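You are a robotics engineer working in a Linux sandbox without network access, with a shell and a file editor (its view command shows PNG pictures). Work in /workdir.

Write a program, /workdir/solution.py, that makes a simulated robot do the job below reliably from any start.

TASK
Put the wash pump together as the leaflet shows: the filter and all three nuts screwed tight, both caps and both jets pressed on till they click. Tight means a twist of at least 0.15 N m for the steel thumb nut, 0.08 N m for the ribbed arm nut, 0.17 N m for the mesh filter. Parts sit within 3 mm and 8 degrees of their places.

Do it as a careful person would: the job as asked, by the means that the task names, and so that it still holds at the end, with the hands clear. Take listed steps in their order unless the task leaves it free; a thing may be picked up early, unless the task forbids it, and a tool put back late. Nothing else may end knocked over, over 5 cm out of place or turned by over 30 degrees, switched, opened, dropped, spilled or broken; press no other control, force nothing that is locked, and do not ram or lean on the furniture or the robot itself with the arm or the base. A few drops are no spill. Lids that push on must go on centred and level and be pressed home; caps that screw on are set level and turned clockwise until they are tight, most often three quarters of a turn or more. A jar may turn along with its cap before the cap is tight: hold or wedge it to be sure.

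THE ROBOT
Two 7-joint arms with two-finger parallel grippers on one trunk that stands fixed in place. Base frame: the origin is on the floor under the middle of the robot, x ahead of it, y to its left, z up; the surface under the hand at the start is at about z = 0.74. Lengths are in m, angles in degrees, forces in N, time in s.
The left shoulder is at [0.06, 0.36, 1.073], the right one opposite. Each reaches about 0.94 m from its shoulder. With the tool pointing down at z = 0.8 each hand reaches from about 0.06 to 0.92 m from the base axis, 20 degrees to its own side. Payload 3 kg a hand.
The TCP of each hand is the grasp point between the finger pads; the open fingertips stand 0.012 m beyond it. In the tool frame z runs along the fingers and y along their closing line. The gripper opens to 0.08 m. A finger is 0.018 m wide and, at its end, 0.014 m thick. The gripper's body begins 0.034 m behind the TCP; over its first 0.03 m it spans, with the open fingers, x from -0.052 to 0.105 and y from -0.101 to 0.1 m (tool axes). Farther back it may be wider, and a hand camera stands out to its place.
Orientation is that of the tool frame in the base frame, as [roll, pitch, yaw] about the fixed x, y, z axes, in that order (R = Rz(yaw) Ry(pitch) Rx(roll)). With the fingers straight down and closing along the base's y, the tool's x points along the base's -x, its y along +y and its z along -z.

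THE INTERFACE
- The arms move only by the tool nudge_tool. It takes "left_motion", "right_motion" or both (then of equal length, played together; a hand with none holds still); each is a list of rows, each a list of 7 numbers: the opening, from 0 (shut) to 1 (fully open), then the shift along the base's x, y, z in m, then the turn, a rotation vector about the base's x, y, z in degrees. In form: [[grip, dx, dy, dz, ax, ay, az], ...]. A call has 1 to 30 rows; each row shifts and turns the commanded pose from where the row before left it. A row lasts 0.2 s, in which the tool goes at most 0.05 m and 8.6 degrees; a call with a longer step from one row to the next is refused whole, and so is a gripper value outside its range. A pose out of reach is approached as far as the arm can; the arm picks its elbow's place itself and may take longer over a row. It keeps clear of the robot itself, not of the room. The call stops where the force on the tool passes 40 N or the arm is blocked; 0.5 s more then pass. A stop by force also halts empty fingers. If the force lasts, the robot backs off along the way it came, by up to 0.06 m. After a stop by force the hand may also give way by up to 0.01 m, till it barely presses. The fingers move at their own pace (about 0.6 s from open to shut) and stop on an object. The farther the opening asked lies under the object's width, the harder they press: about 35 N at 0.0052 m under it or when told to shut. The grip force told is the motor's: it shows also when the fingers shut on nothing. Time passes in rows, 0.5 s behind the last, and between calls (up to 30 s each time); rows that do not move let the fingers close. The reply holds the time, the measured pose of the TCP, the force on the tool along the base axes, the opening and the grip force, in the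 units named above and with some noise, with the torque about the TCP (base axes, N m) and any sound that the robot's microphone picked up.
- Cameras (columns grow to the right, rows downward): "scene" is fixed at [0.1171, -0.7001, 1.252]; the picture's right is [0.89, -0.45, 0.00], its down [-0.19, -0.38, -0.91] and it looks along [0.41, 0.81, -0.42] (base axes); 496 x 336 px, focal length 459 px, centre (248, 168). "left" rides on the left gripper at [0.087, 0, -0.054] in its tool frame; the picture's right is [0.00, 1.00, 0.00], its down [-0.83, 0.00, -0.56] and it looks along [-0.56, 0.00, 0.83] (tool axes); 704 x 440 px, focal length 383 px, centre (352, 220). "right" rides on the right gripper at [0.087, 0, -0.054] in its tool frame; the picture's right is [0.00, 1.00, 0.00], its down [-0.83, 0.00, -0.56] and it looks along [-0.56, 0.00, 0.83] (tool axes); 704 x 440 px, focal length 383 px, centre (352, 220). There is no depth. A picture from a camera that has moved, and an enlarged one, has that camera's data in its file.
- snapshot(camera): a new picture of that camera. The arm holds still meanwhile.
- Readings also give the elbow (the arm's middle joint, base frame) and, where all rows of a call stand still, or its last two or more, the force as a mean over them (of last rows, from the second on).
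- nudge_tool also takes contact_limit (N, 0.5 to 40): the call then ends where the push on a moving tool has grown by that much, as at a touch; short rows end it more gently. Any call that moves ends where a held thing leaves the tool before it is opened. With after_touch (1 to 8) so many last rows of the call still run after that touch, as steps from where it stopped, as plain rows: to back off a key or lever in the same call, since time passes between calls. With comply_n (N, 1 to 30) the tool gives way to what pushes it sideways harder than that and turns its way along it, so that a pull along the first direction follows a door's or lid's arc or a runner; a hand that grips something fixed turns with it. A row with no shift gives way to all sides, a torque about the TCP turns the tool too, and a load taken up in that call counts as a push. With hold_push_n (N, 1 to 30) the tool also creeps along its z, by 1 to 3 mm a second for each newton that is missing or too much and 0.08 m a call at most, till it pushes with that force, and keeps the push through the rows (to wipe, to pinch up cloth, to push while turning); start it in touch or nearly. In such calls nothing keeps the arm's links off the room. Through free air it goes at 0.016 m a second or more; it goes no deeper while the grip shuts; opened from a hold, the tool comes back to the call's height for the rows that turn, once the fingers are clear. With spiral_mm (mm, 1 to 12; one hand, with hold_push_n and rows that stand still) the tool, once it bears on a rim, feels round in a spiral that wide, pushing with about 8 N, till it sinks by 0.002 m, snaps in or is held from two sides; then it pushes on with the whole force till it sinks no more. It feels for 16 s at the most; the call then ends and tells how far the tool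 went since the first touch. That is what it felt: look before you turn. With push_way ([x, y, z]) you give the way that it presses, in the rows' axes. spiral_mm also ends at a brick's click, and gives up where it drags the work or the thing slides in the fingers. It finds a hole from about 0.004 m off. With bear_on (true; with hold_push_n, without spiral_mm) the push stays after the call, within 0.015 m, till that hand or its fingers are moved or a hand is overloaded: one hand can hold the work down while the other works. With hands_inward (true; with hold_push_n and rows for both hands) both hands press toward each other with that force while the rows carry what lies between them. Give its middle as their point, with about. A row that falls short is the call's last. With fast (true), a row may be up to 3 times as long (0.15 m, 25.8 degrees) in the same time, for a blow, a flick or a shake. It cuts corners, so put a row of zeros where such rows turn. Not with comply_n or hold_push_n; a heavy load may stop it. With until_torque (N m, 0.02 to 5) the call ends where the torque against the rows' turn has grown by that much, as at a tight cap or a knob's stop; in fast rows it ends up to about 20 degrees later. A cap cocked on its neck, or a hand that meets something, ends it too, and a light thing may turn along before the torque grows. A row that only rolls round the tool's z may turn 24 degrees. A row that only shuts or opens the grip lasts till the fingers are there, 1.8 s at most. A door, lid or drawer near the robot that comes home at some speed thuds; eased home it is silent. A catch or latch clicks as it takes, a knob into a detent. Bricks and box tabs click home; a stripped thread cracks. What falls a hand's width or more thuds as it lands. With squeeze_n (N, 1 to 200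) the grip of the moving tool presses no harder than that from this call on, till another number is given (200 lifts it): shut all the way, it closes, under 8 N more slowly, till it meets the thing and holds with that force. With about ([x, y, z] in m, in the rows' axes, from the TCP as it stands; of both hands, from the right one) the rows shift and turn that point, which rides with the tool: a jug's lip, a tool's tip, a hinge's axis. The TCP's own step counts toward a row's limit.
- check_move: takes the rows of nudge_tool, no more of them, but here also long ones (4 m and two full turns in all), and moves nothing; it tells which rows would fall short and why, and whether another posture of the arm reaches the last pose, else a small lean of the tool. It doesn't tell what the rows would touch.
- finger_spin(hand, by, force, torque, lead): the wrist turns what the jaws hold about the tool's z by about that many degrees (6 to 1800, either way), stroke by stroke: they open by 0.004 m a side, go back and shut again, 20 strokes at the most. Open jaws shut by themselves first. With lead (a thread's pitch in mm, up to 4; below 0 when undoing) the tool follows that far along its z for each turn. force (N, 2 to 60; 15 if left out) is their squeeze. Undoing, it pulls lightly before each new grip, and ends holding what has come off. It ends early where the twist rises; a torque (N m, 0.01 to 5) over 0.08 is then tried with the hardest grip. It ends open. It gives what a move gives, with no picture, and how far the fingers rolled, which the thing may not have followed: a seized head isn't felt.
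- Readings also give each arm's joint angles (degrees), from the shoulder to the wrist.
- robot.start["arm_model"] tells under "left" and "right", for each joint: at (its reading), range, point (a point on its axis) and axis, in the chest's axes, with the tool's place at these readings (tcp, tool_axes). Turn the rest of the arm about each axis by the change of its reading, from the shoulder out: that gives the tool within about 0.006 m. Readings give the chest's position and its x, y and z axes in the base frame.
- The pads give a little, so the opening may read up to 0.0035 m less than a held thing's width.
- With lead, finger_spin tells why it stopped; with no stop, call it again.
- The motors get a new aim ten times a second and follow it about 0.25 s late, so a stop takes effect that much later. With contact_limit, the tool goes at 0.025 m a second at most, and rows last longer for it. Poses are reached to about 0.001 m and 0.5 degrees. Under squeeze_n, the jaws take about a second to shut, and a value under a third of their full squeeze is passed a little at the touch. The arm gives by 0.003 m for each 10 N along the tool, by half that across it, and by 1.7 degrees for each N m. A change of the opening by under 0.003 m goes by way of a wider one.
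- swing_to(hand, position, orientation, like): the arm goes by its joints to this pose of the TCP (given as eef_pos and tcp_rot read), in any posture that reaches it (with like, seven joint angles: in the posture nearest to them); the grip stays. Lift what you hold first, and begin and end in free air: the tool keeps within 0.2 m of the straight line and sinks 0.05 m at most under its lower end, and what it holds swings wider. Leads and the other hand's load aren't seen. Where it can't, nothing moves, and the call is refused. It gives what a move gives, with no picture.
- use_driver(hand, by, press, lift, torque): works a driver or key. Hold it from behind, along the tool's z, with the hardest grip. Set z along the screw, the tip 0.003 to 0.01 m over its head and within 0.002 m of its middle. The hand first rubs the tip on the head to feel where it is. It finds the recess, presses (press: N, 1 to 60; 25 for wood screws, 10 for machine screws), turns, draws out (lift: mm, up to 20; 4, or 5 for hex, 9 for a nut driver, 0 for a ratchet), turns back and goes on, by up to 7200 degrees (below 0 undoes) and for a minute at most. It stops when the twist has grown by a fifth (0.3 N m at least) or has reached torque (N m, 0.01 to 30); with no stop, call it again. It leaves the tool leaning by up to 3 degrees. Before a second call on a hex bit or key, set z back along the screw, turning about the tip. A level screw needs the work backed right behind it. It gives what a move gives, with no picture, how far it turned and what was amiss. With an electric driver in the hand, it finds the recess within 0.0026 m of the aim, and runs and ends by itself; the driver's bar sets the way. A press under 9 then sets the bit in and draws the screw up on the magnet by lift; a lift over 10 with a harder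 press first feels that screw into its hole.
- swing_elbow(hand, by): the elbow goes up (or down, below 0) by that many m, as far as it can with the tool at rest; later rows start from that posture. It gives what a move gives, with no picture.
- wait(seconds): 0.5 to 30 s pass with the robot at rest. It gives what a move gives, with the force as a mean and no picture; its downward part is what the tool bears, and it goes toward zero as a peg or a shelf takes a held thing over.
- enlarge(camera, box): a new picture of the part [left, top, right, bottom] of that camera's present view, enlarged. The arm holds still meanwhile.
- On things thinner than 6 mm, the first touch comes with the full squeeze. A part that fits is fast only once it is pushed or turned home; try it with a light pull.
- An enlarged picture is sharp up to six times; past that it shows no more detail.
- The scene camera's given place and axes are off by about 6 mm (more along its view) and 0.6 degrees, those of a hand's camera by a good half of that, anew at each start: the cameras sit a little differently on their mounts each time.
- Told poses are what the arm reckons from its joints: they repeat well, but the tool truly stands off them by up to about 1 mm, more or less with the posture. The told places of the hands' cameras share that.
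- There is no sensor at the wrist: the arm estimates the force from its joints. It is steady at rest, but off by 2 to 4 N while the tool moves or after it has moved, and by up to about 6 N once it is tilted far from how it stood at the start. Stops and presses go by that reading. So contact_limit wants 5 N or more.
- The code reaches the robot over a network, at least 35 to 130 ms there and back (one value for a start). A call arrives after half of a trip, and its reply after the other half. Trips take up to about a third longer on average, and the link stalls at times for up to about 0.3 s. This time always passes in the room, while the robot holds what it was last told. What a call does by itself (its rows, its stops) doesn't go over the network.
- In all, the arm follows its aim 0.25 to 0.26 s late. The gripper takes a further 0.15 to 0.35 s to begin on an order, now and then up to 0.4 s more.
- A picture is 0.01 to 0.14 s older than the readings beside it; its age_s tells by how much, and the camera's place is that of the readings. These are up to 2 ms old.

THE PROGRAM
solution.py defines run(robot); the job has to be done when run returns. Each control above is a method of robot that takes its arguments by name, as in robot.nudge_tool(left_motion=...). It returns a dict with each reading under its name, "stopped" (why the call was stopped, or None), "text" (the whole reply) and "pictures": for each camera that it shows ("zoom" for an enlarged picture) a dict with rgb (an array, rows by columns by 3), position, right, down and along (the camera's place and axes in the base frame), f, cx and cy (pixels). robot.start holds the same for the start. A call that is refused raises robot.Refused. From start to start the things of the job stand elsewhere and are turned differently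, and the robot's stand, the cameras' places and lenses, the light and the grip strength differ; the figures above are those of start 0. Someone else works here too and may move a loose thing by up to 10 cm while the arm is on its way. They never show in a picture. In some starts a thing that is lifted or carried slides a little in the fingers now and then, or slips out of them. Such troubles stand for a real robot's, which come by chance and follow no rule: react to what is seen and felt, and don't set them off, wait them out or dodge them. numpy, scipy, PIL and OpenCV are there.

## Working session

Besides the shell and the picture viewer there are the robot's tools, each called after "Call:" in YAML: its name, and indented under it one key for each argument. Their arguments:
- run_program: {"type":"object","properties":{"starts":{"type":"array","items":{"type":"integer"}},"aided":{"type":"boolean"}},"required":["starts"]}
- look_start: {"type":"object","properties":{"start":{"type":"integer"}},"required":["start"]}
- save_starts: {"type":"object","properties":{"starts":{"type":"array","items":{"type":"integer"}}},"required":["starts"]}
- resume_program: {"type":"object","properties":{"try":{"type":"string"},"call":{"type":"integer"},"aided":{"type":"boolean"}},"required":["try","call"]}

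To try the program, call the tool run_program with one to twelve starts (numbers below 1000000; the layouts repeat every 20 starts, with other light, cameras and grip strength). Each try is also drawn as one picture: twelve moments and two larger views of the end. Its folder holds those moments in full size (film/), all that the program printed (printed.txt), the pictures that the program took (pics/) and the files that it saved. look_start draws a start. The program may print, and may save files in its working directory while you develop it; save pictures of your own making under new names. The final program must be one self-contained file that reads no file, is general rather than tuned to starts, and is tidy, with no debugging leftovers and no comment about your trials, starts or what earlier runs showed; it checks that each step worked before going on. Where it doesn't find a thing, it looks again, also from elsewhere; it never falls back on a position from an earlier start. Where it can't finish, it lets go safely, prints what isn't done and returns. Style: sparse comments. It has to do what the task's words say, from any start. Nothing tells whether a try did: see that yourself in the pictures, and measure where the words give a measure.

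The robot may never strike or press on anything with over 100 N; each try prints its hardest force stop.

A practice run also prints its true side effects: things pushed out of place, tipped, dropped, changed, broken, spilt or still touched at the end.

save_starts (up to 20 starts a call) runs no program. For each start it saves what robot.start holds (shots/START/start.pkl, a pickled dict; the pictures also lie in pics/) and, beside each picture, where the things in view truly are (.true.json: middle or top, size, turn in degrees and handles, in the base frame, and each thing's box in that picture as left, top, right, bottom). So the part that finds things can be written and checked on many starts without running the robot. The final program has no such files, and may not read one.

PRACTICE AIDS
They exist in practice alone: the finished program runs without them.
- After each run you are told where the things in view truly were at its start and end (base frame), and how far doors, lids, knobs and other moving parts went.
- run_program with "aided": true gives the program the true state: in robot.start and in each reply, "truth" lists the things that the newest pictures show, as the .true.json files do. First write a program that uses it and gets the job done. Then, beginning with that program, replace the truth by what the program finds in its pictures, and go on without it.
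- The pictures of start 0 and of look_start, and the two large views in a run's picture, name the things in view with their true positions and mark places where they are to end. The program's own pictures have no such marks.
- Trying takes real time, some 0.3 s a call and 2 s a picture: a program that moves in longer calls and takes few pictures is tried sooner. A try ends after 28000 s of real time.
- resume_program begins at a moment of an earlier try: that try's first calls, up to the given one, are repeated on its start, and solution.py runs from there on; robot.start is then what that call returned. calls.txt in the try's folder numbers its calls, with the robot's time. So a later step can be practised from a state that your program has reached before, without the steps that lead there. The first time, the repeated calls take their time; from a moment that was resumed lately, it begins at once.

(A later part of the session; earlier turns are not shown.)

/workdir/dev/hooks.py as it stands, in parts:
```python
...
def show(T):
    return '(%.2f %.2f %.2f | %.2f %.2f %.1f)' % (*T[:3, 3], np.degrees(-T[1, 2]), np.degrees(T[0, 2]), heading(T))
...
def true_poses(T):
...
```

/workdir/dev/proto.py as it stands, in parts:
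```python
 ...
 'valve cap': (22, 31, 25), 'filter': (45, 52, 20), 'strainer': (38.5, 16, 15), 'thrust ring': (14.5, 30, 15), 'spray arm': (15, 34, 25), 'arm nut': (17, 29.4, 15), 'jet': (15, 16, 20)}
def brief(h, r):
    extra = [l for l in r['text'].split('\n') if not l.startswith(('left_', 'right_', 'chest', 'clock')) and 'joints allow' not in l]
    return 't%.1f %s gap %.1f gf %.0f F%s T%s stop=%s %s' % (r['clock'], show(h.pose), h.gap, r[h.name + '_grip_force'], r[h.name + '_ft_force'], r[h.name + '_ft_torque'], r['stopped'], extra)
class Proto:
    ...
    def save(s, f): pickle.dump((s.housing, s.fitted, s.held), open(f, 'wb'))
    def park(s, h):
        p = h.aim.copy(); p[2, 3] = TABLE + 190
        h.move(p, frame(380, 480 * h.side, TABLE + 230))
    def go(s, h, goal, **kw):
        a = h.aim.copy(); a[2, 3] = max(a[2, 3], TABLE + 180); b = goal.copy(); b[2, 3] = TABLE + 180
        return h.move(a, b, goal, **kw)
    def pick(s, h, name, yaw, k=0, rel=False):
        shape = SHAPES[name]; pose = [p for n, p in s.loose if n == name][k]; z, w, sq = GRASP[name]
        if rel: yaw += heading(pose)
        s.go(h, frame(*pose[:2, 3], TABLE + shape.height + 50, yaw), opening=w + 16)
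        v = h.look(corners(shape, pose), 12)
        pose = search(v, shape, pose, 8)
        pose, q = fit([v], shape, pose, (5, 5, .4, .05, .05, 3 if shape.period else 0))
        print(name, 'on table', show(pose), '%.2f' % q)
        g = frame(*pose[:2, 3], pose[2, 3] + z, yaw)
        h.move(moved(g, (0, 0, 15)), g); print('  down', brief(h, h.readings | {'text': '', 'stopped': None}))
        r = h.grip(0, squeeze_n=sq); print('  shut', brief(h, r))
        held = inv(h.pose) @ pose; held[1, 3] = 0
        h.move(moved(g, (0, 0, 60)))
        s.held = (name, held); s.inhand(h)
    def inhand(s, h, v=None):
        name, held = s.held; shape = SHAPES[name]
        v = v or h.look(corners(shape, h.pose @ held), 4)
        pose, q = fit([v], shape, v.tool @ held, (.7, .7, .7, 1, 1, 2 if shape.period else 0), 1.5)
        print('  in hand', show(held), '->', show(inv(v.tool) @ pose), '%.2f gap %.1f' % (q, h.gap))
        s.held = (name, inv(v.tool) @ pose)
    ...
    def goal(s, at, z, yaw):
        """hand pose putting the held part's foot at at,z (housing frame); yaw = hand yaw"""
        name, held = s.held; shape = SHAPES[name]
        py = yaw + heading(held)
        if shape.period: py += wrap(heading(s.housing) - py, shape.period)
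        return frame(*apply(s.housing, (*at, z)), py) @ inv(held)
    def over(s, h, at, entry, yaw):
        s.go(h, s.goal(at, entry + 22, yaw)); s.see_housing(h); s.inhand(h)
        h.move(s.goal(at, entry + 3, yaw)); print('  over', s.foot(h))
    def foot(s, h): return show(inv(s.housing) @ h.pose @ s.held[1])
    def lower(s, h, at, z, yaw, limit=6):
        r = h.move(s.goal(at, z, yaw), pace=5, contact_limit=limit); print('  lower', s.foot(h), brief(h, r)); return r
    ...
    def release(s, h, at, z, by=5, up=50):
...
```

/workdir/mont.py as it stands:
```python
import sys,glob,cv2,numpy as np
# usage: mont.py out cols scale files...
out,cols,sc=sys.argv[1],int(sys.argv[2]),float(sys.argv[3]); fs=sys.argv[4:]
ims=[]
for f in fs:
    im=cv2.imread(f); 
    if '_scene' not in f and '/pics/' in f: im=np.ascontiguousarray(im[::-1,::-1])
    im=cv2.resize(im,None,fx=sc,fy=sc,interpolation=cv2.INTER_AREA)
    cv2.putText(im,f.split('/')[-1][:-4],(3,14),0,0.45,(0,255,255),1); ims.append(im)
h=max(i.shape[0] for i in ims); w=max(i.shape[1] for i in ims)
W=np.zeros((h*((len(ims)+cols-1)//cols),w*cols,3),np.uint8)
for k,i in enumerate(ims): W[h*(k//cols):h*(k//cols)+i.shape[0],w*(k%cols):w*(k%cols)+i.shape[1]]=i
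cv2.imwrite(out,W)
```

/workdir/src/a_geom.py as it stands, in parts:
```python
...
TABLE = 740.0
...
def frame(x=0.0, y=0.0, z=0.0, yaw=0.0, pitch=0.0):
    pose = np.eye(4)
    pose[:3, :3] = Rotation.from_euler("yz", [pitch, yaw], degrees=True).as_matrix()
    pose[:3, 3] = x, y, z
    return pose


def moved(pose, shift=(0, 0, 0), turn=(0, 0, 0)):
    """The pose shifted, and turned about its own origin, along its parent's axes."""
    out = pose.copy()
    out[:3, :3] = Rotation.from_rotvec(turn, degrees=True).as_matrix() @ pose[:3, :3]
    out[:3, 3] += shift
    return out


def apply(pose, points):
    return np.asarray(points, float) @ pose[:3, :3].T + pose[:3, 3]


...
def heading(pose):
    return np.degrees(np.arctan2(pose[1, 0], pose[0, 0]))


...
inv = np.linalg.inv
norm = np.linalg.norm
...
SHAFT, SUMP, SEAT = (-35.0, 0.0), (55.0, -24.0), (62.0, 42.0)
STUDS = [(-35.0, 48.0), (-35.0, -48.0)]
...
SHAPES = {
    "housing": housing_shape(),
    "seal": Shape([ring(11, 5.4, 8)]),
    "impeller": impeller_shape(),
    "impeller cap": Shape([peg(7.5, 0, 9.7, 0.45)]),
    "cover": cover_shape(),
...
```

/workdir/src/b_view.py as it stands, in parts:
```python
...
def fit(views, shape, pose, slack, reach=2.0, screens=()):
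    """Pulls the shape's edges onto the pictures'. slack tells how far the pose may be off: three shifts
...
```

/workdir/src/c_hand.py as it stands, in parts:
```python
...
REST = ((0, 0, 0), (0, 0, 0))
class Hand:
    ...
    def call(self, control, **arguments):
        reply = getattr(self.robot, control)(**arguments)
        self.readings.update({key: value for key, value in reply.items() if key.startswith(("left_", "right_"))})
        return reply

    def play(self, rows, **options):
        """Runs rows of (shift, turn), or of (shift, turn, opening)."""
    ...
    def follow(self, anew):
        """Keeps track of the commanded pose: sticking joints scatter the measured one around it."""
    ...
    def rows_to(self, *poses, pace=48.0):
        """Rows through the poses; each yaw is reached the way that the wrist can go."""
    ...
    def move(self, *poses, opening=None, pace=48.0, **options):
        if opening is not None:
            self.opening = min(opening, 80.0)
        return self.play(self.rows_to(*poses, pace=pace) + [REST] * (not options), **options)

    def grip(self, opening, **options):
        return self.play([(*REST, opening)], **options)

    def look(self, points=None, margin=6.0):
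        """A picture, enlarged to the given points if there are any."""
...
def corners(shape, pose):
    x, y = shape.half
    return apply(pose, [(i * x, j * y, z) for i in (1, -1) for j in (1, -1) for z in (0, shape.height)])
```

View /workdir/start0/pics/000_scene.png

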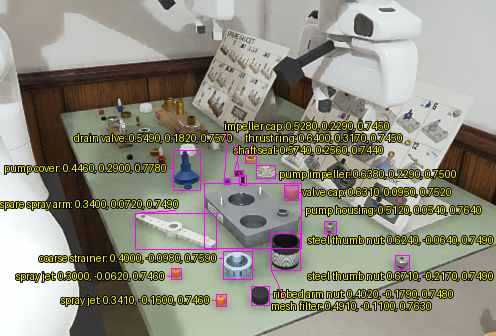

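```bash
cd /workdir; cat > dev/x4.py <<'EOF'

def tr(r, *names):
    for t in r.get('truth', []):
        if any(n in t['name'] for n in names): print('   TRUTH', {k: v for k, v in t.items() if k not in ('box', 'size')})
def run(robot):
    s = Proto(robot); L, R = s.H['left'], s.H['right']
    s.housing = frame(501.65, 52.86, 739.22, -86.0)
    s.fitted = [('seal', frame(*SHAFT, 12)), ('impeller', frame(*SHAFT, 20))]
    s.held = ('impeller cap', frame(1.0, -0.5, -15.3)); L.opening = 0
    L.move(s.goal(SHAFT, 49, 0)); print(s.foot(L))
    for z in (46, 45, 44, 43, 42, 41, 40, 39, 38):
        r = L.play(L.rows_to(s.goal(SHAFT, z, 0)) + [REST] * 2); print(z, s.foot(L), brief(L, r))
        if r['left_ft_force'][2] > 10: break
    r = L.call('snapshot', camera='left'); tr(r, 'impeller')
    s.release(L, SHAFT, 40)
    r = L.call('snapshot', camera='left'); tr(r, 'impeller')
    L.grip(0, squeeze_n=200)
    g = frame(*apply(s.housing, (*SHAFT, 50 + 12 + 4)), 0)
    L.move(g)
    for z in (3, 2, 1, 0, -1, -2, -3, -4, -5):
        r = L.play(L.rows_to(frame(*apply(s.housing, (*SHAFT, 50 + 12 + z)), 0)) + [REST] * 2); print(z, show(inv(s.housing) @ L.pose), brief(L, r))
        if r['left_ft_force'][2] > 22: break
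    r = L.move(moved(L.aim, (0, 0, 40)), opening=30); print(brief(L, r))
    pose = s.housing @ frame(*SHAFT, 40); shape = SHAPES['impeller cap']
    v = L.look(corners(shape, pose), 15)
    pose, q = fit([v], shape, pose, (.3, .3, 3, 1, 1, 0), 2)
    print('  left at', show(inv(s.housing) @ pose), '%.2f' % q)
    r = L.call('snapshot', camera='left'); tr(r, 'impeller')
EOF
cat > mk.sh <<'EOF'
#!/bin/bash
cd /workdir; cat src/a_geom.py src/b_view.py src/c_hand.py dev/hooks.py dev/proto.py dev/$1.py > solution.py
EOF
chmod +x mk.sh; ./mk.sh x4
```

```text
(no output)
```

Call:
resume_program:
  try: "010_start0"
  call: 39
  aided: true

```text
start 0: the program ran to its end; ended at 78 s after 28 calls; force stops 0; side effects: none; picture: runs/011_start0/film.png
truly, at the start (base frame, m): pump housing middle [0.512, 0.054, 0.764], turned -87.0 degrees; shaft seal middle [0.574, 0.256, 0.744], turned 44.0 degrees; pump impeller middle [0.638, 0.229, 0.75], turned -102.0 degrees; pump cover middle [0.446, 0.29, 0.778], turned -16.0 degrees; thrust ring middle [0.64, 0.317, 0.745], turned 58.0 degrees; spare spray arm middle [0.34, 0.072, 0.749], turned -59.0 degrees; drain valve middle [0.549, 0.182, 0.757], turned 37.0 degrees; coarse strainer middle [0.4, -0.098, 0.759], turned 111.0 degrees; impeller cap middle [0.528, 0.229, 0.745], turned -134.0 degrees; steel thumb nut middle [0.671, -0.217, 0.749], turned -160.0 degrees; steel thumb nut middle [0.624, -0.064, 0.749], turned -11.0 degrees; ribbed arm nut middle [0.402, -0.179, 0.748], turned 88.0 degrees; spray jet middle [0.341, -0.16, 0.746], turned 159.0 degrees; spray jet middle [0.3, -0.062, 0.746], turned -144.0 degrees; valve cap middle [0.631, 0.095, 0.752], turned -177.0 degrees;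 mesh filter middle [0.491, -0.11, 0.763], turned -57.0 degrees
truly, at the end (base frame, m): pump housing middle [0.511, 0.054, 0.764], turned -86.0 degrees; pump impeller middle [0.499, 0.089, 0.77], turned -87.0 degrees; pump cover middle [0.413, 0.233, 0.778], turned -14.0 degrees; thrust ring middle [0.64, 0.317, 0.745], turned 58.0 degrees; spare spray arm middle [0.34, 0.072, 0.749], turned -59.0 degrees; drain valve middle [0.549, 0.182, 0.757], turned 37.0 degrees; coarse strainer middle [0.4, -0.098, 0.759], turned 111.0 degrees; impeller cap middle [0.499, 0.088, 0.785], turned -134.0 degrees; steel thumb nut middle [0.671, -0.217, 0.749], turned -160.0 degrees; steel thumb nut middle [0.624, -0.064, 0.749], turned -11.0 degrees; ribbed arm nut middle [0.402, -0.179, 0.748], turned 88.0 degrees; spray jet middle [0.341, -0.16, 0.746], turned 159.0 degrees; spray jet middle [0.3, -0.062, 0.746], turned -144.0 degrees; valve cap middle [0.631, 0.095, 0.752], turned -177.0 degrees; mesh filter middle [0.491, -0.11, 0.763], turned -57.0 degrees; pump collar middle [0.545, -0.5, 0.748], turned -90.0 degrees
9, 8.8] T[-0.08, -0.2, -0.01] stop=None []
38 (-35.05 -0.11 40.28 | -0.02 -0.30 85.7) t61.5 (498.10 88.40 794.80 | -0.30 0.00 -0.3) gap 14.2 gf 20 F[0.4, 1.3, 7.4] T[-0.09, -0.28, 0.04] stop=None ['heard: snap']
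   TRUTH {'name': 'pump impeller', 'centre': [0.499, 0.089, 0.77], 'yaw': -87.0, 'tilt': 0, 'foot_top_z': [0.76, 0.78]}
   TRUTH {'name': 'impeller cap', 'centre': [0.499, 0.088, 0.785], 'yaw': -134.0, 'tilt': 0, 'foot_top_z': [0.78, 0.79]}
  open t63.7 (497.80 88.60 794.50 | -0.20 0.20 -0.3) gap 20.2 gf 0 F[-1.4, 1.2, 0.8] T[-0.01, -0.3, 0.07] stop=None []
  left at (-35.12 -0.24 40.16 | -0.06 0.08 85.7) 0.82
   TRUTH {'name': 'pump impeller', 'centre': [0.499, 0.089, 0.77], 'yaw': -86.0, 'tilt': 0, 'foot_top_z': [0.76, 0.78]}
   TRUTH {'name': 'impeller cap', 'centre': [0.499, 0.088, 0.785], 'yaw': -134.0, 'tilt': 0, 'foot_top_z': [0.78, 0.79]}
3 (-34.85 -0.42 63.98 | 0.12 0.29 86.2) t68.5 (498.80 87.60 803.20 | 0.30 -0.10 0.2) gap 0.0 gf 27 F[1.0, 2.1, 0.2] T[-0.07, -0.02, 0.06] stop=None []
2 (-34.85 -0.42 63.98 | 0.12 0.29 86.2) t69.7 (498.80 87.60 803.20 | 0.30 -0.10 0.2) gap 0.0 gf 27 F[1.1, 1.6, 0.7] T[-0.05, -0.02, 0.08] stop=None []
1 (-34.74 -0.23 63.08 | -0.11 -0.19 85.7) t71.0 (499.00 87.50 802.30 | -0.20 0.10 -0.3) gap 0.0 gf 26 F[0.8, 1.7, 3.4] T[-0.1, -0.12, 0.01] stop=None []
0 (-34.73 -0.13 63.08 | -0.11 -0.19 85.7) t72.2 (499.10 87.50 802.30 | -0.20 0.10 -0.3) gap 0.0 gf 26 F[0.5, 2.8, 6.5] T[-0.17, -0.04, 0.01] stop=None []
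-1 (-34.72 0.07 62.98 | -0.01 -0.20 86.2) t73.4 (499.30 87.50 802.20 | -0.20 -0.00 0.2) gap 0.0 gf 26 F[-0.6, 2.4, 8.9] T[-0.12, -0.11, -0.05] stop=None []
-2 (-34.61 0.16 62.98 | -0.11 -0.19 86.2) t74.6 (499.40 87.40 802.20 | -0.20 0.10 0.2) gap 0.0 gf 26 F[-2.2, 1.1, 10.9] T[-0.11, -0.05, -0.01] stop=None []
-3 (-34.41 0.25 62.88 | 0.40 -0.03 86.1) t75.9 (499.50 87.20 802.10 | 0.00 -0.40 0.1) gap 0.0 gf 27 F[-1.8, 0.9, 18.5] T[-0.01, 0.03, -0.08] stop=None []
-4 (-34.28 0.64 63.08 | 0.20 -0.02 85.6) t77.2 (499.90 87.10 802.30 | -0.00 -0.20 -0.4) gap 0.0 gf 27 F[-4.2, 2.0, 30.1] T[0.03, 0.12, 0.01] stop=None []
t78.2 (498.10 88.80 828.80 | 0.30 0.20 -0.4) gap 30.0 gf 0 F[0.3, 0.4, 0.0] T[-0.06, -0.17, 0.03] stop=None []
  left at (-34.74 -0.32 40.15 | 0.14 0.27 0.0) 0.77
   TRUTH {'name': 'pump impeller', 'centre': [0.499, 0.089, 0.77], 'yaw': -87.0, 'tilt': 0, 'foot_top_z': [0.76, 0.78]}
   TRUTH {'name': 'impeller cap', 'centre': [0.499, 0.088, 0.785], 'yaw': -134.0, 'tilt': 0, 'foot_top_z': [0.78, 0.79]}
```

```bash
cd /workdir; cat runs/011_start0/printed.txt | cut -c1-300 | head -12; python3 mont.py /tmp/m.png 2 0.8 runs/011_start0/fits/*.jpg runs/010_start0/fits/01[2345]*
```

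```text
(-35.01 -0.41 48.38 | 0.01 0.20 86.2)
46 (-35.09 -0.17 45.28 | 0.11 0.19 86.2) t51.7 (498.00 88.30 799.80 | 0.20 -0.10 0.2) gap 14.2 gf 20 F[-0.1, 1.6, 0.7] T[-0.16, -0.21, 0.0] stop=None []
45 (-35.36 0.29 44.98 | -0.11 -0.19 86.2) t52.9 (498.50 88.70 799.50 | -0.20 0.10 0.2) gap 14.2 gf 20 F[-0.2, 0.9, 1.4] T[-0.08, -0.32, 0.08] stop=None []
44 (-35.05 0.37 43.78 | -0.11 -0.19 86.2) t54.1 (498.60 88.40 798.30 | -0.20 0.10 0.2) gap 14.2 gf 20 F[-0.2, 1.4, 2.1] T[-0.2, -0.36, 0.08] stop=None []
43 (-35.13 0.65 42.88 | -0.21 -0.19 86.2) t55.4 (498.90 88.50 797.40 | -0.20 0.20 0.2) gap 14.2 gf 19 F[-0.4, 1.0, 1.2] T[-0.17, -0.36, 0.1] stop=None []
42 (-34.96 0.24 41.68 | -0.21 -0.19 86.2) t56.6 (498.50 88.30 796.20 | -0.20 0.20 0.2) gap 14.2 gf 19 F[-0.3, 1.3, 1.5] T[-0.12, -0.26, 0.09] stop=None []
41 (-34.86 0.31 41.38 | 0.11 0.19 86.2) t57.8 (498.50 88.10 795.90 | 0.20 -0.10 0.2) gap 14.2 gf 19 F[-0.6, 1.8, 3.7] T[-0.11, -0.26, 0.04] stop=None []
40 (-35.08 0.05 41.38 | 0.21 0.19 86.2) t59.0 (498.20 88.30 795.90 | 0.20 -0.20 0.2) gap 14.2 gf 19 F[2.2, 0.9, 4.2] T[-0.1, -0.22, 0.02] stop=None []
39 (-34.86 0.34 41.18 | 0.21 0.19 86.2) t60.2 (498.50 88.10 795.70 | 0.20 -0.20 0.2) gap 14.2 gf 19 F[-0.5, 1.9, 8.8] T[-0.08, -0.2, -0.01] stop=None []
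38 (-35.05 -0.11 40.28 | -0.02 -0.30 85.7) t61.5 (498.10 88.40 794.80 | -0.30 0.00 -0.3) gap 14.2 gf 20 F[0.4, 1.3, 7.4] T[-0.09, -0.28, 0.04] stop=None ['heard: snap']
   TRUTH {'name': 'pump impeller', 'centre': [0.499, 0.089, 0.77], 'yaw': -87.0, 'tilt': 0, 'foot_top_z': [0.76, 0.78]}
   TRUTH {'name': 'impeller cap', 'centre': [0.499, 0.088, 0.785], 'yaw': -134.0, 'tilt': 0, 'foot_top_z': [0.78, 0.79]}
```

View /tmp/m.png

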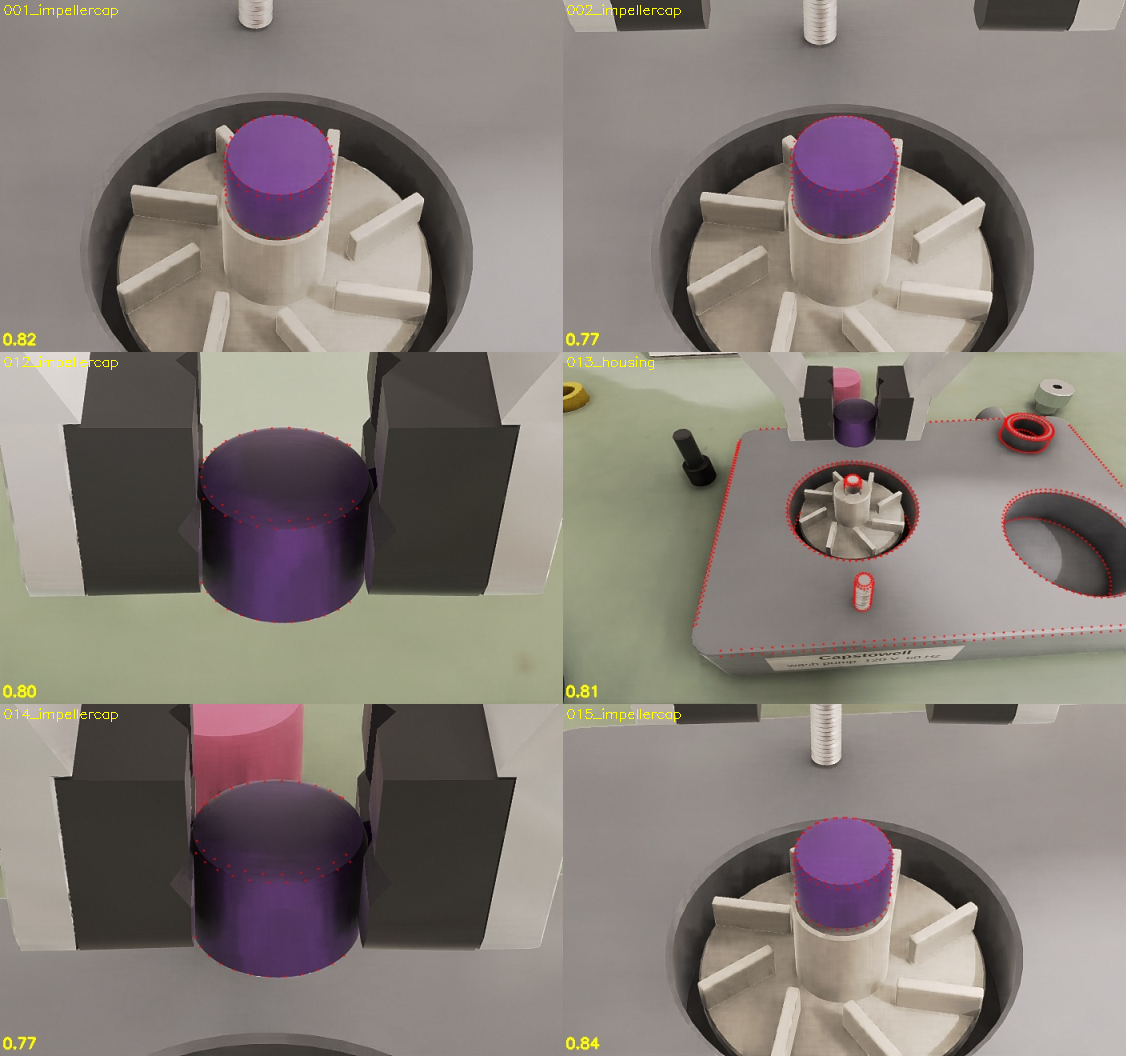

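```bash
cd /workdir
tail -3 runs/011_start0/calls.txt
python3 - <<'EOF'
import re
s=open('/workdir/dev/proto.py').read()
s=s.replace("""        if rel: yaw += heading(pose)
        s.go(h, frame(*pose[:2, 3], TABLE + shape.height + 50, yaw), opening=w + 16)
""","""        s.go(h, frame(*pose[:2, 3], TABLE + 150, yaw + rel * heading(pose)), opening=w + 16)
        r = h.call('snapshot', camera=h.name)
        c = [p for n, p in true_poses(r.get('truth', [])) if n == name and p[2, 3] < TABLE + 3]
        if c: pose = min(c, key=lambda p: norm(p[:2, 3] - pose[:2, 3]))
        if rel: yaw += heading(pose)
        h.move(frame(*pose[:2, 3], TABLE + shape.height + 50, yaw))
""")
s=s.replace("(.7, .7, .7, 1, 1, 2 if","(.7, .7, .7, .25, .25, 2 if")
s=s.replace("def brief(h, r):","""def tr(r, *names):
    for t in r.get('truth', []):
        if any(n in t['name'] for n in names): print('   TRUTH', {k: v for k, v in t.items() if k not in ('box', 'size')})
def brief(h, r):""")
s=s.replace("""    return 't%.1f""","""    extra = [l for l in extra if l != r['stopped']]
    return 't%.1f""").replace("r['stopped'], extra)","(r['stopped'] or '')[:110], extra)")
open('/workdir/dev/proto.py','w').write(s)
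EOF
cat > dev/x5.py <<'EOF'

def run(robot):
    s = Proto(robot); L, R = s.H['left'], s.H['right']
    s.housing = frame(501.65, 52.86, 739.22, -86.0)
    s.fitted = [('seal', frame(*SHAFT, 12)), ('impeller', frame(*SHAFT, 20)), ('impeller cap', frame(*SHAFT, 40))]
    s.pick(L, 'cover', 0, rel=True); s.over(L, SHAFT, 50, -87); s.lower(L, SHAFT, 26, -87); s.release(L, SHAFT, 30)
    tr(L.call('snapshot', camera='left'), 'cover', 'housing')
    s.park(L)
    # stud 0 is at +y housing = +x base; the spindle is toward -x base of it -> camera side with yaw 0
    s.pick(R, 'thumb nut', 20, 1); s.over(R, STUDS[0], 48, 30); s.lower(R, STUDS[0], 30, 30)
    tr(R.call('snapshot', camera='right'), 'nut', 'housing')
    s.save('/workdir/dev/st2.pkl')
EOF
./mk.sh x5
```

```text
65 78.2 s nudge_tool
66 78.3 s enlarge
67 78.4 s snapshot
```

Call:
resume_program:
  try: "011_start0"
  call: 67
  aided: true

```text
start 0: the program ran to its end; ended at 117 s after 32 calls; force stops 0; side effects: washpump nut1 is still touched; picture: runs/012_start0/film.png
truly, at the start (base frame, m): pump housing middle [0.512, 0.054, 0.764], turned -87.0 degrees; shaft seal middle [0.574, 0.256, 0.744], turned 44.0 degrees; pump impeller middle [0.638, 0.229, 0.75], turned -102.0 degrees; pump cover middle [0.446, 0.29, 0.778], turned -16.0 degrees; thrust ring middle [0.64, 0.317, 0.745], turned 58.0 degrees; spare spray arm middle [0.34, 0.072, 0.749], turned -59.0 degrees; drain valve middle [0.549, 0.182, 0.757], turned 37.0 degrees; coarse strainer middle [0.4, -0.098, 0.759], turned 111.0 degrees; impeller cap middle [0.528, 0.229, 0.745], turned -134.0 degrees; steel thumb nut middle [0.671, -0.217, 0.749], turned -160.0 degrees; steel thumb nut middle [0.624, -0.064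, 0.749], turned -11.0 degrees; ribbed arm nut middle [0.402, -0.179, 0.748], turned 88.0 degrees; spray jet middle [0.341, -0.16, 0.746], turned 159.0 degrees; spray jet middle [0.3, -0.062, 0.746], turned -144.0 degrees; valve cap middle [0.631, 0.095, 0.752], turned -177.0 degrees; mesh filter middle [0.491, -0.11, 0.763], turned -57.0 degrees
truly, at the end (base frame, m): pump housing middle [0.511, 0.054, 0.764], turned -86.0 degrees; pump cover middle [0.499, 0.088, 0.808], turned -87.0 degrees; spare spray arm middle [0.34, 0.072, 0.749], turned -59.0 degrees; coarse strainer middle [0.4, -0.098, 0.759], turned 111.0 degrees; steel thumb nut middle [0.671, -0.217, 0.749], turned -160.0 degrees; steel thumb nut middle [0.547, 0.091, 0.789], turned -1.0 degrees; ribbed arm nut middle [0.402, -0.179, 0.748], turned 88.0 degrees; spray jet middle [0.341, -0.16, 0.746], turned 159.0 degrees; spray jet middle [0.3, -0.062, 0.746], turned -144.0 degrees; valve cap middle [0.631, 0.095, 0.752], turned -177.0 degrees; mesh filter middle [0.491, -0.11, 0.763], turned -57.0 degrees; knurled bonnet nut middle [0.425, 0.475, 0.747], turned -90.0 degrees; rubber seat middle [0.35, 0.475, 0.745], turned -90.0 degrees; red cartridge middle [0.42, 0.41, 0.763], turned -90.0 degrees; blue button middle [0.355, 0.41, 0.747], turned -90.0 degrees; ribbed spout cap middle [0.44, 0.58, 0.751], turned -90.0 degrees
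1.8] T[-0.03, -0.13, 0.03] stop= ['']
  shut t86.5 (413.00 232.30 793.20 | -0.10 0.02 -13.9) gap 17.5 gf 21 F[0.7, 0.1, 1.7] T[0.08, -0.16, 0.03] stop= []
  in hand (-0.02 0.00 -53.94 | 0.09 -0.02 0.4) -> (0.07 -0.46 -54.11 | 0.00 -0.01 0.4) 0.84 gap 17.5
  housing (500.90 53.23 739.23 | -0.06 0.07 -86.0) 0.69
  in hand (0.07 -0.46 -54.11 | 0.00 -0.01 0.4) -> (0.10 -0.45 -54.16 | 0.05 0.03 0.4) 0.82 gap 17.5
  over (-35.20 -0.32 53.95 | 0.02 0.08 -0.0)
  lower (-34.47 0.46 29.85 | 0.02 -0.02 -0.0) t94.7 (499.50 87.90 823.20 | -0.11 0.09 -86.4) gap 17.5 gf 21 F[0.9, -0.3, 1.6] T[0.1, -0.1, -0.04] stop=stopped in row 6 (left hand): the force on the tool changed by as much as was asked; the commanded pose now li []
  open t96.4 (499.50 87.90 823.20 | -0.11 0.09 -86.4) gap 28.3 gf 0 F[0.9, 0.2, 1.7] T[0.05, -0.12, -0.04] stop= []
  left at (-34.92 0.16 30.02 | 0.01 0.05 -0.3) 0.79
   TRUTH {'name': 'pump housing', 'centre': [0.511, 0.054, 0.764], 'yaw': -86.0, 'tilt': 0, 'foot_top_z': [0.74, 0.788]}
   TRUTH {'name': 'pump cover', 'centre': [0.5, 0.088, 0.808], 'yaw': -87.0, 'tilt': 0, 'foot_top_z': [0.77, 0.846]}
thumb nut on table (624.47 -63.64 740.42 | 0.00 -0.01 -11.0) 0.75
  down t78.4 (624.40 -63.90 763.20 | 0.00 0.00 20.0) gap 40.0 gf 0 F[1.2, 0.1, -1.1] T[0.02, 0.12, 0.05] stop= ['']
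  shut t110.0 (624.50 -64.00 763.30 | 0.03 -0.09 20.0) gap 23.5 gf 13 F[1.4, 0.1, -0.8] T[-0.06, 0.11, -0.02] stop= []
  in hand (0.05 0.00 -22.88 | 0.00 0.09 -31.0) -> (1.00 0.28 -23.31 | -0.05 -0.24 -31.0) 0.74 gap 23.5
  housing (500.98 54.28 740.82 | 0.13 0.05 -86.9) 0.76
  in hand (1.00 0.28 -23.31 | -0.05 -0.24 -31.0) -> (1.31 0.29 -23.47 | -0.07 -0.47 -31.0) 0.78 gap 23.5
  over (-34.89 47.49 51.16 | 0.23 -0.12 85.8)
  lower (-35.29 48.73 37.46 | 0.23 -0.12 85.8) t117.0 (546.90 91.20 801.80 | -0.15 0.26 29.9) gap 23.5 gf 13 F[0.9, 2.3, -4.0] T[-0.01, -0.03, 0.08] stop=stopped in row 5 (right hand): the force on the tool changed by as much as was asked; the commanded pose now l []
   TRUTH {'name': 'pump housing', 'centre': [0.511, 0.054, 0.764], 'yaw': -86.0, 'tilt': 0, 'foot_top_z': [0.74, 0.788]}
   TRUTH {'name': 'steel thumb nut', 'centre': [0.547, 0.091, 0.789], 'yaw': -1.0, 'tilt': 0, 'foot_top_z': [0.78, 0.798]}
   TRUTH {'name': 'ribbed arm nut', 'centre': [0.402, -0.179, 0.748], 'yaw': 88.0, 'tilt': 0, 'foot_top_z': [0.74, 0.756]}
   TRUTH {'name': 'knurled bonnet nut', 'centre': [0.425, 0.475, 0.747], 'yaw': -90.0, 'tilt': 0, 'foot_top_z': [0.74, 0.754]}
```

```bash
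cd /workdir; tail -1 runs/012_start0/calls.txt; cat > dev/x6.py <<'EOF'

def run(robot):
    s = Proto(robot, '/workdir/dev/st2.pkl'); L, R = s.H['left'], s.H['right']
    R.opening = 0
    for by in (30, 90, 150, 400):
        r = L.call('finger_spin', hand='left', by=by); print(by, brief(L, r))
    r = R.grip(29); print(brief(R, r))
    R.move(frame(*apply(s.housing, (*STUDS[0], 40 + 21)), 30))
    for k in range(10):
        R.grip(0, squeeze_n=15)
        r = R.play([((0, 0, -0.1), (0, 0, -20))] * 3 + [REST], until_torque=0.15); print(k, brief(R, r))
        tr(R.call('snapshot', camera='right'), 'thumb')
        if r['stopped']: break
        R.grip(29); R.play([((0, 0, 0), (0, 0, 20))] * 3)
    s.save('/workdir/dev/st3.pkl')
EOF
./mk.sh x6
```

```text
99 117.2 s snapshot
```

Call:
resume_program:
  try: "012_start0"
  call: 99
  aided: true

```text
start 0: the program ran to its end; ended at 191 s after 56 calls; force stops 0; side effects: none; picture: runs/013_start0/film.png
truly, at the start (base frame, m): pump housing middle [0.512, 0.054, 0.764], turned -87.0 degrees; shaft seal middle [0.574, 0.256, 0.744], turned 44.0 degrees; pump impeller middle [0.638, 0.229, 0.75], turned -102.0 degrees; pump cover middle [0.446, 0.29, 0.778], turned -16.0 degrees; thrust ring middle [0.64, 0.317, 0.745], turned 58.0 degrees; spare spray arm middle [0.34, 0.072, 0.749], turned -59.0 degrees; drain valve middle [0.549, 0.182, 0.757], turned 37.0 degrees; coarse strainer middle [0.4, -0.098, 0.759], turned 111.0 degrees; impeller cap middle [0.528, 0.229, 0.745], turned -134.0 degrees; steel thumb nut middle [0.671, -0.217, 0.749], turned -160.0 degrees; steel thumb nut middle [0.624, -0.064, 0.749], turned -11.0 degrees; ribbed arm nut middle [0.402, -0.179,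 0.748], turned 88.0 degrees; spray jet middle [0.341, -0.16, 0.746], turned 159.0 degrees; spray jet middle [0.3, -0.062, 0.746], turned -144.0 degrees; valve cap middle [0.631, 0.095, 0.752], turned -177.0 degrees; mesh filter middle [0.491, -0.11, 0.763], turned -57.0 degrees
truly, at the end (base frame, m): pump housing middle [0.511, 0.054, 0.764], turned -86.0 degrees; pump impeller middle [0.499, 0.089, 0.77], turned -87.0 degrees; pump cover middle [0.499, 0.088, 0.808], turned -86.0 degrees; thrust ring middle [0.64, 0.317, 0.745], turned 58.0 degrees; spare spray arm middle [0.34, 0.072, 0.749], turned -59.0 degrees; drain valve middle [0.549, 0.182, 0.757], turned 37.0 degrees; coarse strainer middle [0.4, -0.098, 0.759], turned 111.0 degrees; impeller cap middle [0.499, 0.088, 0.785], turned -134.0 degrees; steel thumb nut middle [0.671, -0.217, 0.749], turned -160.0 degrees; steel thumb nut middle [0.547, 0.091, 0.787], turned 115.0 degrees; ribbed arm nut middle [0.402, -0.179, 0.748], turned 88.0 degrees; spray jet middle [0.341, -0.16, 0.746], turned 159.0 degrees; spray jet middle [0.3, -0.062, 0.746], turned -144.0 degrees; valve cap middle [0.631, 0.095, 0.752], turned -177.0 degrees; mesh filter middle [0.491, -0.11, 0.763], turned -57.0 degrees; knurled bonnet nut middle [0.425, 0.475, 0.747], turned -90.0 degrees
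 and hold nothing']
t127.7 (546.50 91.10 803.60 | 0.15 0.55 29.9) gap 28.5 gf 0 F[0.2, 0.3, -0.6] T[0.05, -0.01, 0.02] stop= []
0 t131.8 (546.10 91.80 802.90 | 0.34 0.38 -30.0) gap 23.4 gf 14 F[-0.5, 2.0, -2.1] T[-0.23, 0.06, 0.05] stop= []
   TRUTH {'name': 'steel thumb nut', 'centre': [0.547, 0.091, 0.789], 'yaw': -62.0, 'tilt': 0, 'foot_top_z': [0.78, 0.798]}
1 t137.2 (546.30 91.80 802.20 | 0.06 0.31 -29.8) gap 23.5 gf 13 F[1.1, 1.8, -1.6] T[-0.17, 0.09, 0.0] stop= []
   TRUTH {'name': 'steel thumb nut', 'centre': [0.547, 0.091, 0.789], 'yaw': -122.0, 'tilt': 0, 'foot_top_z': [0.78, 0.798]}
2 t142.8 (546.80 91.50 802.40 | 0.36 0.02 -30.1) gap 23.5 gf 13 F[1.7, 0.5, 1.1] T[-0.17, 0.13, -0.03] stop= []
   TRUTH {'name': 'steel thumb nut', 'centre': [0.547, 0.091, 0.789], 'yaw': 178.0, 'tilt': 0, 'foot_top_z': [0.779, 0.798]}
3 t149.6 (546.50 91.50 801.80 | 0.19 0.12 -30.1) gap 23.5 gf 14 F[0.2, 1.7, -1.8] T[-0.08, -0.03, -0.04] stop= []
   TRUTH {'name': 'steel thumb nut', 'centre': [0.547, 0.091, 0.788], 'yaw': 117.0, 'tilt': 0, 'foot_top_z': [0.779, 0.797]}
4 t156.1 (546.40 91.80 801.00 | 0.15 0.26 -30.2) gap 23.4 gf 13 F[1.6, 2.5, -1.3] T[-0.31, 0.12, -0.09] stop= []
   TRUTH {'name': 'steel thumb nut', 'centre': [0.547, 0.091, 0.788], 'yaw': 57.0, 'tilt': 0, 'foot_top_z': [0.779, 0.797]}
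5 t162.7 (546.40 91.70 801.30 | 0.19 0.12 -30.1) gap 23.4 gf 14 F[2.4, 4.3, -0.2] T[-0.2, 0.06, 0.08] stop= []
   TRUTH {'name': 'steel thumb nut', 'centre': [0.547, 0.091, 0.788], 'yaw': -2.0, 'tilt': 0, 'foot_top_z': [0.779, 0.797]}
6 t168.9 (546.00 92.30 801.10 | 0.10 0.17 -30.1) gap 23.4 gf 13 F[3.6, 4.1, -2.3] T[0.02, 0.24, 0.07] stop= []
   TRUTH {'name': 'steel thumb nut', 'centre': [0.546, 0.092, 0.788], 'yaw': -63.0, 'tilt': 0, 'foot_top_z': [0.779, 0.797]}
7 t175.2 (546.00 92.40 801.00 | 0.24 0.21 -30.1) gap 23.4 gf 14 F[4.2, 4.3, -1.1] T[-0.06, 0.22, -0.06] stop= []
   TRUTH {'name': 'steel thumb nut', 'centre': [0.546, 0.092, 0.788], 'yaw': -124.0, 'tilt': 0, 'foot_top_z': [0.779, 0.797]}
8 t181.0 (546.10 92.00 800.50 | 0.24 0.21 -30.1) gap 23.4 gf 13 F[2.7, 6.1, -0.4] T[-0.07, 0.26, -0.07] stop= []
   TRUTH {'name': 'steel thumb nut', 'centre': [0.547, 0.091, 0.788], 'yaw': 175.0, 'tilt': 0, 'foot_top_z': [0.778, 0.797]}
9 t188.1 (546.30 92.20 799.70 | 0.24 0.21 -29.8) gap 23.4 gf 13 F[3.3, 3.7, -0.5] T[-0.14, 0.22, -0.15] stop= []
   TRUTH {'name': 'steel thumb nut', 'centre': [0.547, 0.091, 0.787], 'yaw': 115.0, 'tilt': 0, 'foot_top_z': [0.778, 0.796]}
```

```bash
cd /workdir; head -5 runs/013_start0/printed.txt | cut -c1-600; tail -58 runs/013_start0/calls.txt | head -20; ls runs/013_start0/pics | tail -3; python3 mont.py /tmp/m.png 2 0.8 $(ls runs/013_start0/pics/*.png | tail -2) runs/013_start0/film/11* runs/013_start0/film/09*
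```

```text
30 t120.2 (380.70 480.20 969.60 | 0.10 0.20 0.1) gap 0.0 gf 2 F[1.0, -0.8, 1.3] T[0.18, -0.09, -0.07] stop=the jaws are shut, and hold nothing ['fingers rolled: 0.0', 'strokes: 0', 'stopped: the jaws are shut, and hold nothing']
90 t122.3 (380.70 480.20 969.60 | 0.10 0.20 0.1) gap 0.0 gf 1 F[0.9, -1.1, 0.9] T[0.21, -0.09, -0.1] stop=the jaws are shut, and hold nothing ['fingers rolled: 0.0', 'strokes: 0', 'stopped: the jaws are shut, and hold nothing']
150 t124.4 (380.70 480.20 969.60 | 0.10 0.20 0.1) gap 0.0 gf 1 F[0.9, -0.9, 0.6] T[0.2, -0.09, -0.1] stop=the jaws are shut, and hold nothing ['fingers rolled: 0.0', 'strokes: 0', 'stopped: the jaws are shut, and hold nothing']
400 t126.5 (380.70 480.20 969.60 | 0.10 0.20 0.1) gap 0.0 gf 1 F[1.4, -0.9, 0.7] T[0.19, -0.07, -0.11] stop=the jaws are shut, and hold nothing ['fingers rolled: 0.0', 'strokes: 0', 'stopped: the jaws are shut, and hold nothing']
t127.7 (546.50 91.10 803.60 | 0.15 0.55 29.9) gap 28.5 gf 0 F[0.2, 0.3, -0.6] T[0.05, -0.01, 0.02] stop= []
98 117.0 s nudge_tool
99 117.2 s snapshot
100 120.2 s finger_spin
101 122.3 s finger_spin
102 124.4 s finger_spin
103 126.5 s finger_spin
104 127.7 s nudge_tool
105 128.8 s nudge_tool
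106 130.4 s nudge_tool
107 131.8 s nudge_tool
108 131.9 s snapshot
109 133.2 s nudge_tool
110 134.4 s nudge_tool
111 135.8 s nudge_tool
112 137.2 s nudge_tool
113 137.3 s snapshot
114 138.6 s nudge_tool
115 139.8 s nudge_tool
116 141.4 s nudge_tool
117 142.8 s nudge_tool
179_right.png
185_right.json
185_right.png
```

View /tmp/m.png

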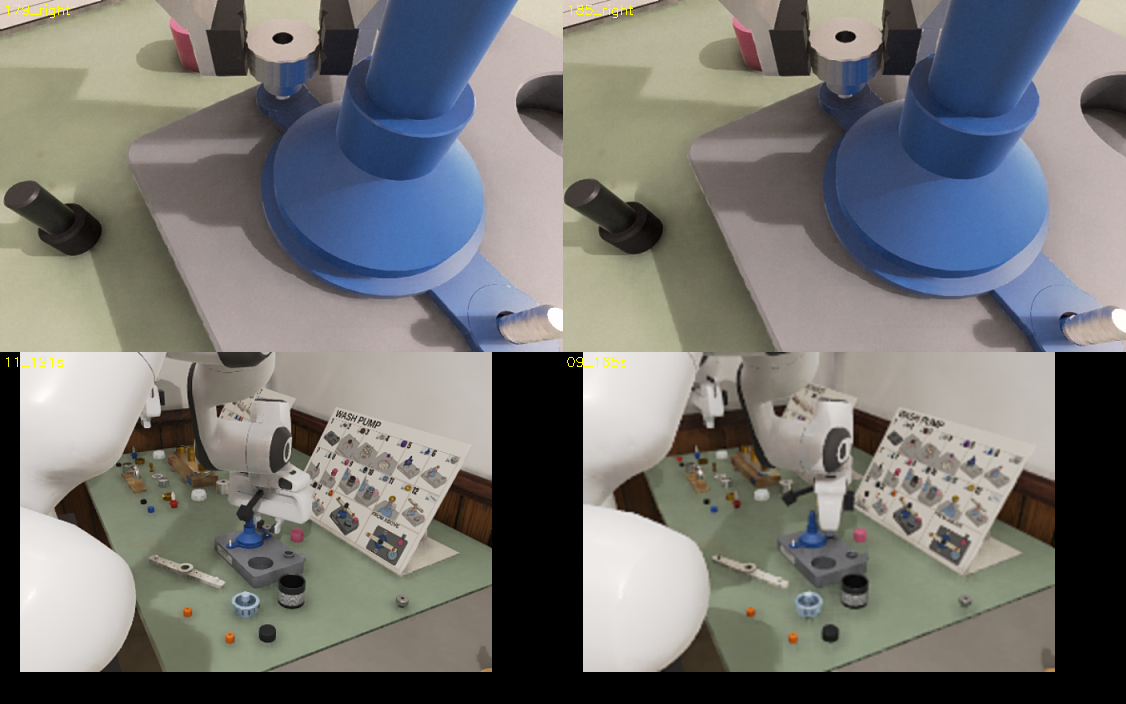

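```bash
cd /workdir; tail -1 runs/013_start0/calls.txt; cat > dev/x7.py <<'EOF'

def run(robot):
    s = Proto(robot, '/workdir/dev/st2.pkl'); L, R = s.H['left'], s.H['right']
    R.opening = 32
    s.go(R, frame(671, -217, 763, 60))
    for by in (30, 80, 100, 200, 400):
        R.move(frame(671, -217, 763, 60))
        t = R.readings.get('clock')
        r = R.call('finger_spin', hand='right', by=by); print(by, brief(R, r)); R.follow(True); R.opening = R.gap
        tr(R.call('snapshot', camera='right'), 'thumb')
    R.move(frame(671, -217, 763, 60))
    r = R.call('finger_spin', hand='right', by=400, lead=1.5); print(by, brief(R, r)); R.follow(True); R.opening = R.gap
    print(r['text'])
    R.move(frame(671, -217, 863, 60))
EOF
./mk.sh x7
```

```text
155 191.4 s nudge_tool
```

Call:
resume_program:
  try: "013_start0"
  call: 155
  aided: true

```text
start 0: the program ran to its end; ended at 311 s after 19 calls; force stops 0; side effects: none; picture: runs/014_start0/film.png
truly, at the start (base frame, m): pump housing middle [0.512, 0.054, 0.764], turned -87.0 degrees; shaft seal middle [0.574, 0.256, 0.744], turned 44.0 degrees; pump impeller middle [0.638, 0.229, 0.75], turned -102.0 degrees; pump cover middle [0.446, 0.29, 0.778], turned -16.0 degrees; thrust ring middle [0.64, 0.317, 0.745], turned 58.0 degrees; spare spray arm middle [0.34, 0.072, 0.749], turned -59.0 degrees; drain valve middle [0.549, 0.182, 0.757], turned 37.0 degrees; coarse strainer middle [0.4, -0.098, 0.759], turned 111.0 degrees; impeller cap middle [0.528, 0.229, 0.745], turned -134.0 degrees; steel thumb nut middle [0.671, -0.217, 0.749], turned -160.0 degrees; steel thumb nut middle [0.624, -0.064, 0.749], turned -11.0 degrees; ribbed arm nut middle [0.402, -0.179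, 0.748], turned 88.0 degrees; spray jet middle [0.341, -0.16, 0.746], turned 159.0 degrees; spray jet middle [0.3, -0.062, 0.746], turned -144.0 degrees; valve cap middle [0.631, 0.095, 0.752], turned -177.0 degrees; mesh filter middle [0.491, -0.11, 0.763], turned -57.0 degrees
truly, at the end (base frame, m): pump housing middle [0.511, 0.054, 0.764], turned -86.0 degrees; pump cover middle [0.499, 0.088, 0.808], turned -86.0 degrees; thrust ring middle [0.64, 0.317, 0.745], turned 58.0 degrees; spare spray arm middle [0.34, 0.072, 0.749], turned -59.0 degrees; drain valve middle [0.549, 0.182, 0.757], turned 37.0 degrees; coarse strainer middle [0.4, -0.098, 0.759], turned 111.0 degrees; steel thumb nut middle [0.669, -0.218, 0.749], turned 65.0 degrees; steel thumb nut middle [0.547, 0.091, 0.787], turned 115.0 degrees; ribbed arm nut middle [0.402, -0.179, 0.748], turned 88.0 degrees; spray jet middle [0.341, -0.16, 0.746], turned 159.0 degrees; spray jet middle [0.3, -0.062, 0.746], turned -144.0 degrees; valve cap middle [0.631, 0.095, 0.752], turned -177.0 degrees; mesh filter middle [0.491, -0.11, 0.763], turned -57.0 degrees; knurled bonnet nut middle [0.425, 0.475, 0.747], turned -90.0 degrees; rubber seat middle [0.35, 0.475, 0.745], turned -90.0 degrees; red cartridge middle [0.42, 0.41, 0.763], turned -90.0 degrees
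9 gf 0 F[1.9, 0.8, -2.2] T[-0.14, 0.23, 0.01] stop= ['fingers rolled: 80.0', 'strokes: 2']
   TRUTH {'name': 'steel thumb nut', 'centre': [0.671, -0.217, 0.749], 'yaw': 88.0, 'tilt': 0, 'foot_top_z': [0.74, 0.758]}
   TRUTH {'name': 'steel thumb nut', 'centre': [0.547, 0.091, 0.787], 'yaw': 115.0, 'tilt': 0, 'foot_top_z': [0.778, 0.796]}
100 t222.7 (669.70 -216.30 762.60 | 0.14 0.01 -39.7) gap 37.4 gf 0 F[0.4, 1.4, -1.4] T[-0.18, -0.04, 0.11] stop= ['fingers rolled: 100.0', 'strokes: 2']
   TRUTH {'name': 'steel thumb nut', 'centre': [0.669, -0.216, 0.749], 'yaw': -12.0, 'tilt': 0, 'foot_top_z': [0.74, 0.758]}
   TRUTH {'name': 'steel thumb nut', 'centre': [0.547, 0.091, 0.787], 'yaw': 115.0, 'tilt': 0, 'foot_top_z': [0.778, 0.796]}
200 t244.5 (671.10 -217.40 763.20 | 0.04 -0.36 39.9) gap 35.9 gf 0 F[1.5, 2.7, -0.8] T[-0.39, 0.12, 0.0] stop= ['fingers rolled: 200.0', 'strokes: 3']
   TRUTH {'name': 'steel thumb nut', 'centre': [0.67, -0.218, 0.749], 'yaw': 145.0, 'tilt': 0, 'foot_top_z': [0.74, 0.758]}
   TRUTH {'name': 'steel thumb nut', 'centre': [0.547, 0.091, 0.787], 'yaw': 115.0, 'tilt': 0, 'foot_top_z': [0.778, 0.796]}
400 t276.9 (671.70 -217.50 762.80 | -0.39 0.50 19.6) gap 37.3 gf 0 F[1.2, 1.2, -0.9] T[-0.2, 0.12, 0.0] stop= ['fingers rolled: 400.0', 'strokes: 4']
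   TRUTH {'name': 'steel thumb nut', 'centre': [0.67, -0.218, 0.749], 'yaw': 104.0, 'tilt': 0, 'foot_top_z': [0.74, 0.758]}
   TRUTH {'name': 'steel thumb nut', 'centre': [0.547, 0.091, 0.787], 'yaw': 115.0, 'tilt': 0, 'foot_top_z': [0.778, 0.796]}
400 t308.8 (670.20 -217.40 762.30 | 0.07 -0.19 19.9) gap 35.9 gf 0 F[0.9, 1.7, -1.8] T[-0.16, 0.02, -0.03] stop= ['fingers rolled: 400.0', 'strokes: 4']
clock: 308.8
left_eef_pos: [0.3802, 0.4799, 0.9699]
left_tcp_rot: [179.9, -0.2, -179.9]
left_ft_force: [-1.1, -0.4, -1.2]
left_mean force: [-1.15, -0.3, -1.3]
left_ft_torque: [0.14, -0.4, -0.02]
left_finger_gap: 0.0
left_grip_force: 1.6
left_joint angles: [-18.1, -28.0, -2.7, 163.0, -2.0, 45.1, -19.0]
left_elbow: [-0.013, 0.3401, 1.3911]
right_eef_pos: [0.6702, -0.2174, 0.7623]
right_tcp_rot: [180.0, 0.2, -160.1]
right_ft_force: [0.9, 1.7, -1.8]
right_mean force: [0.94, 1.54, -1.73]
right_ft_torque: [-0.16, 0.02, -0.03]
right_finger_gap: 0.0359
right_grip_force: 0.0
right_joint angles: [9.5, 41.3, 3.6, 107.9, -4.6, 30.7, -3.7]
right_elbow: [0.3258, -0.31, 1.2559]
chest position: [0.0, -0.0, 1.0729]
chest axes: [[1.0, 0.0, 0.0], [0.0, 1.0, 0.0], [0.0, 0.0, 1.0]]
fingers rolled: 400.0
strokes: 4
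```

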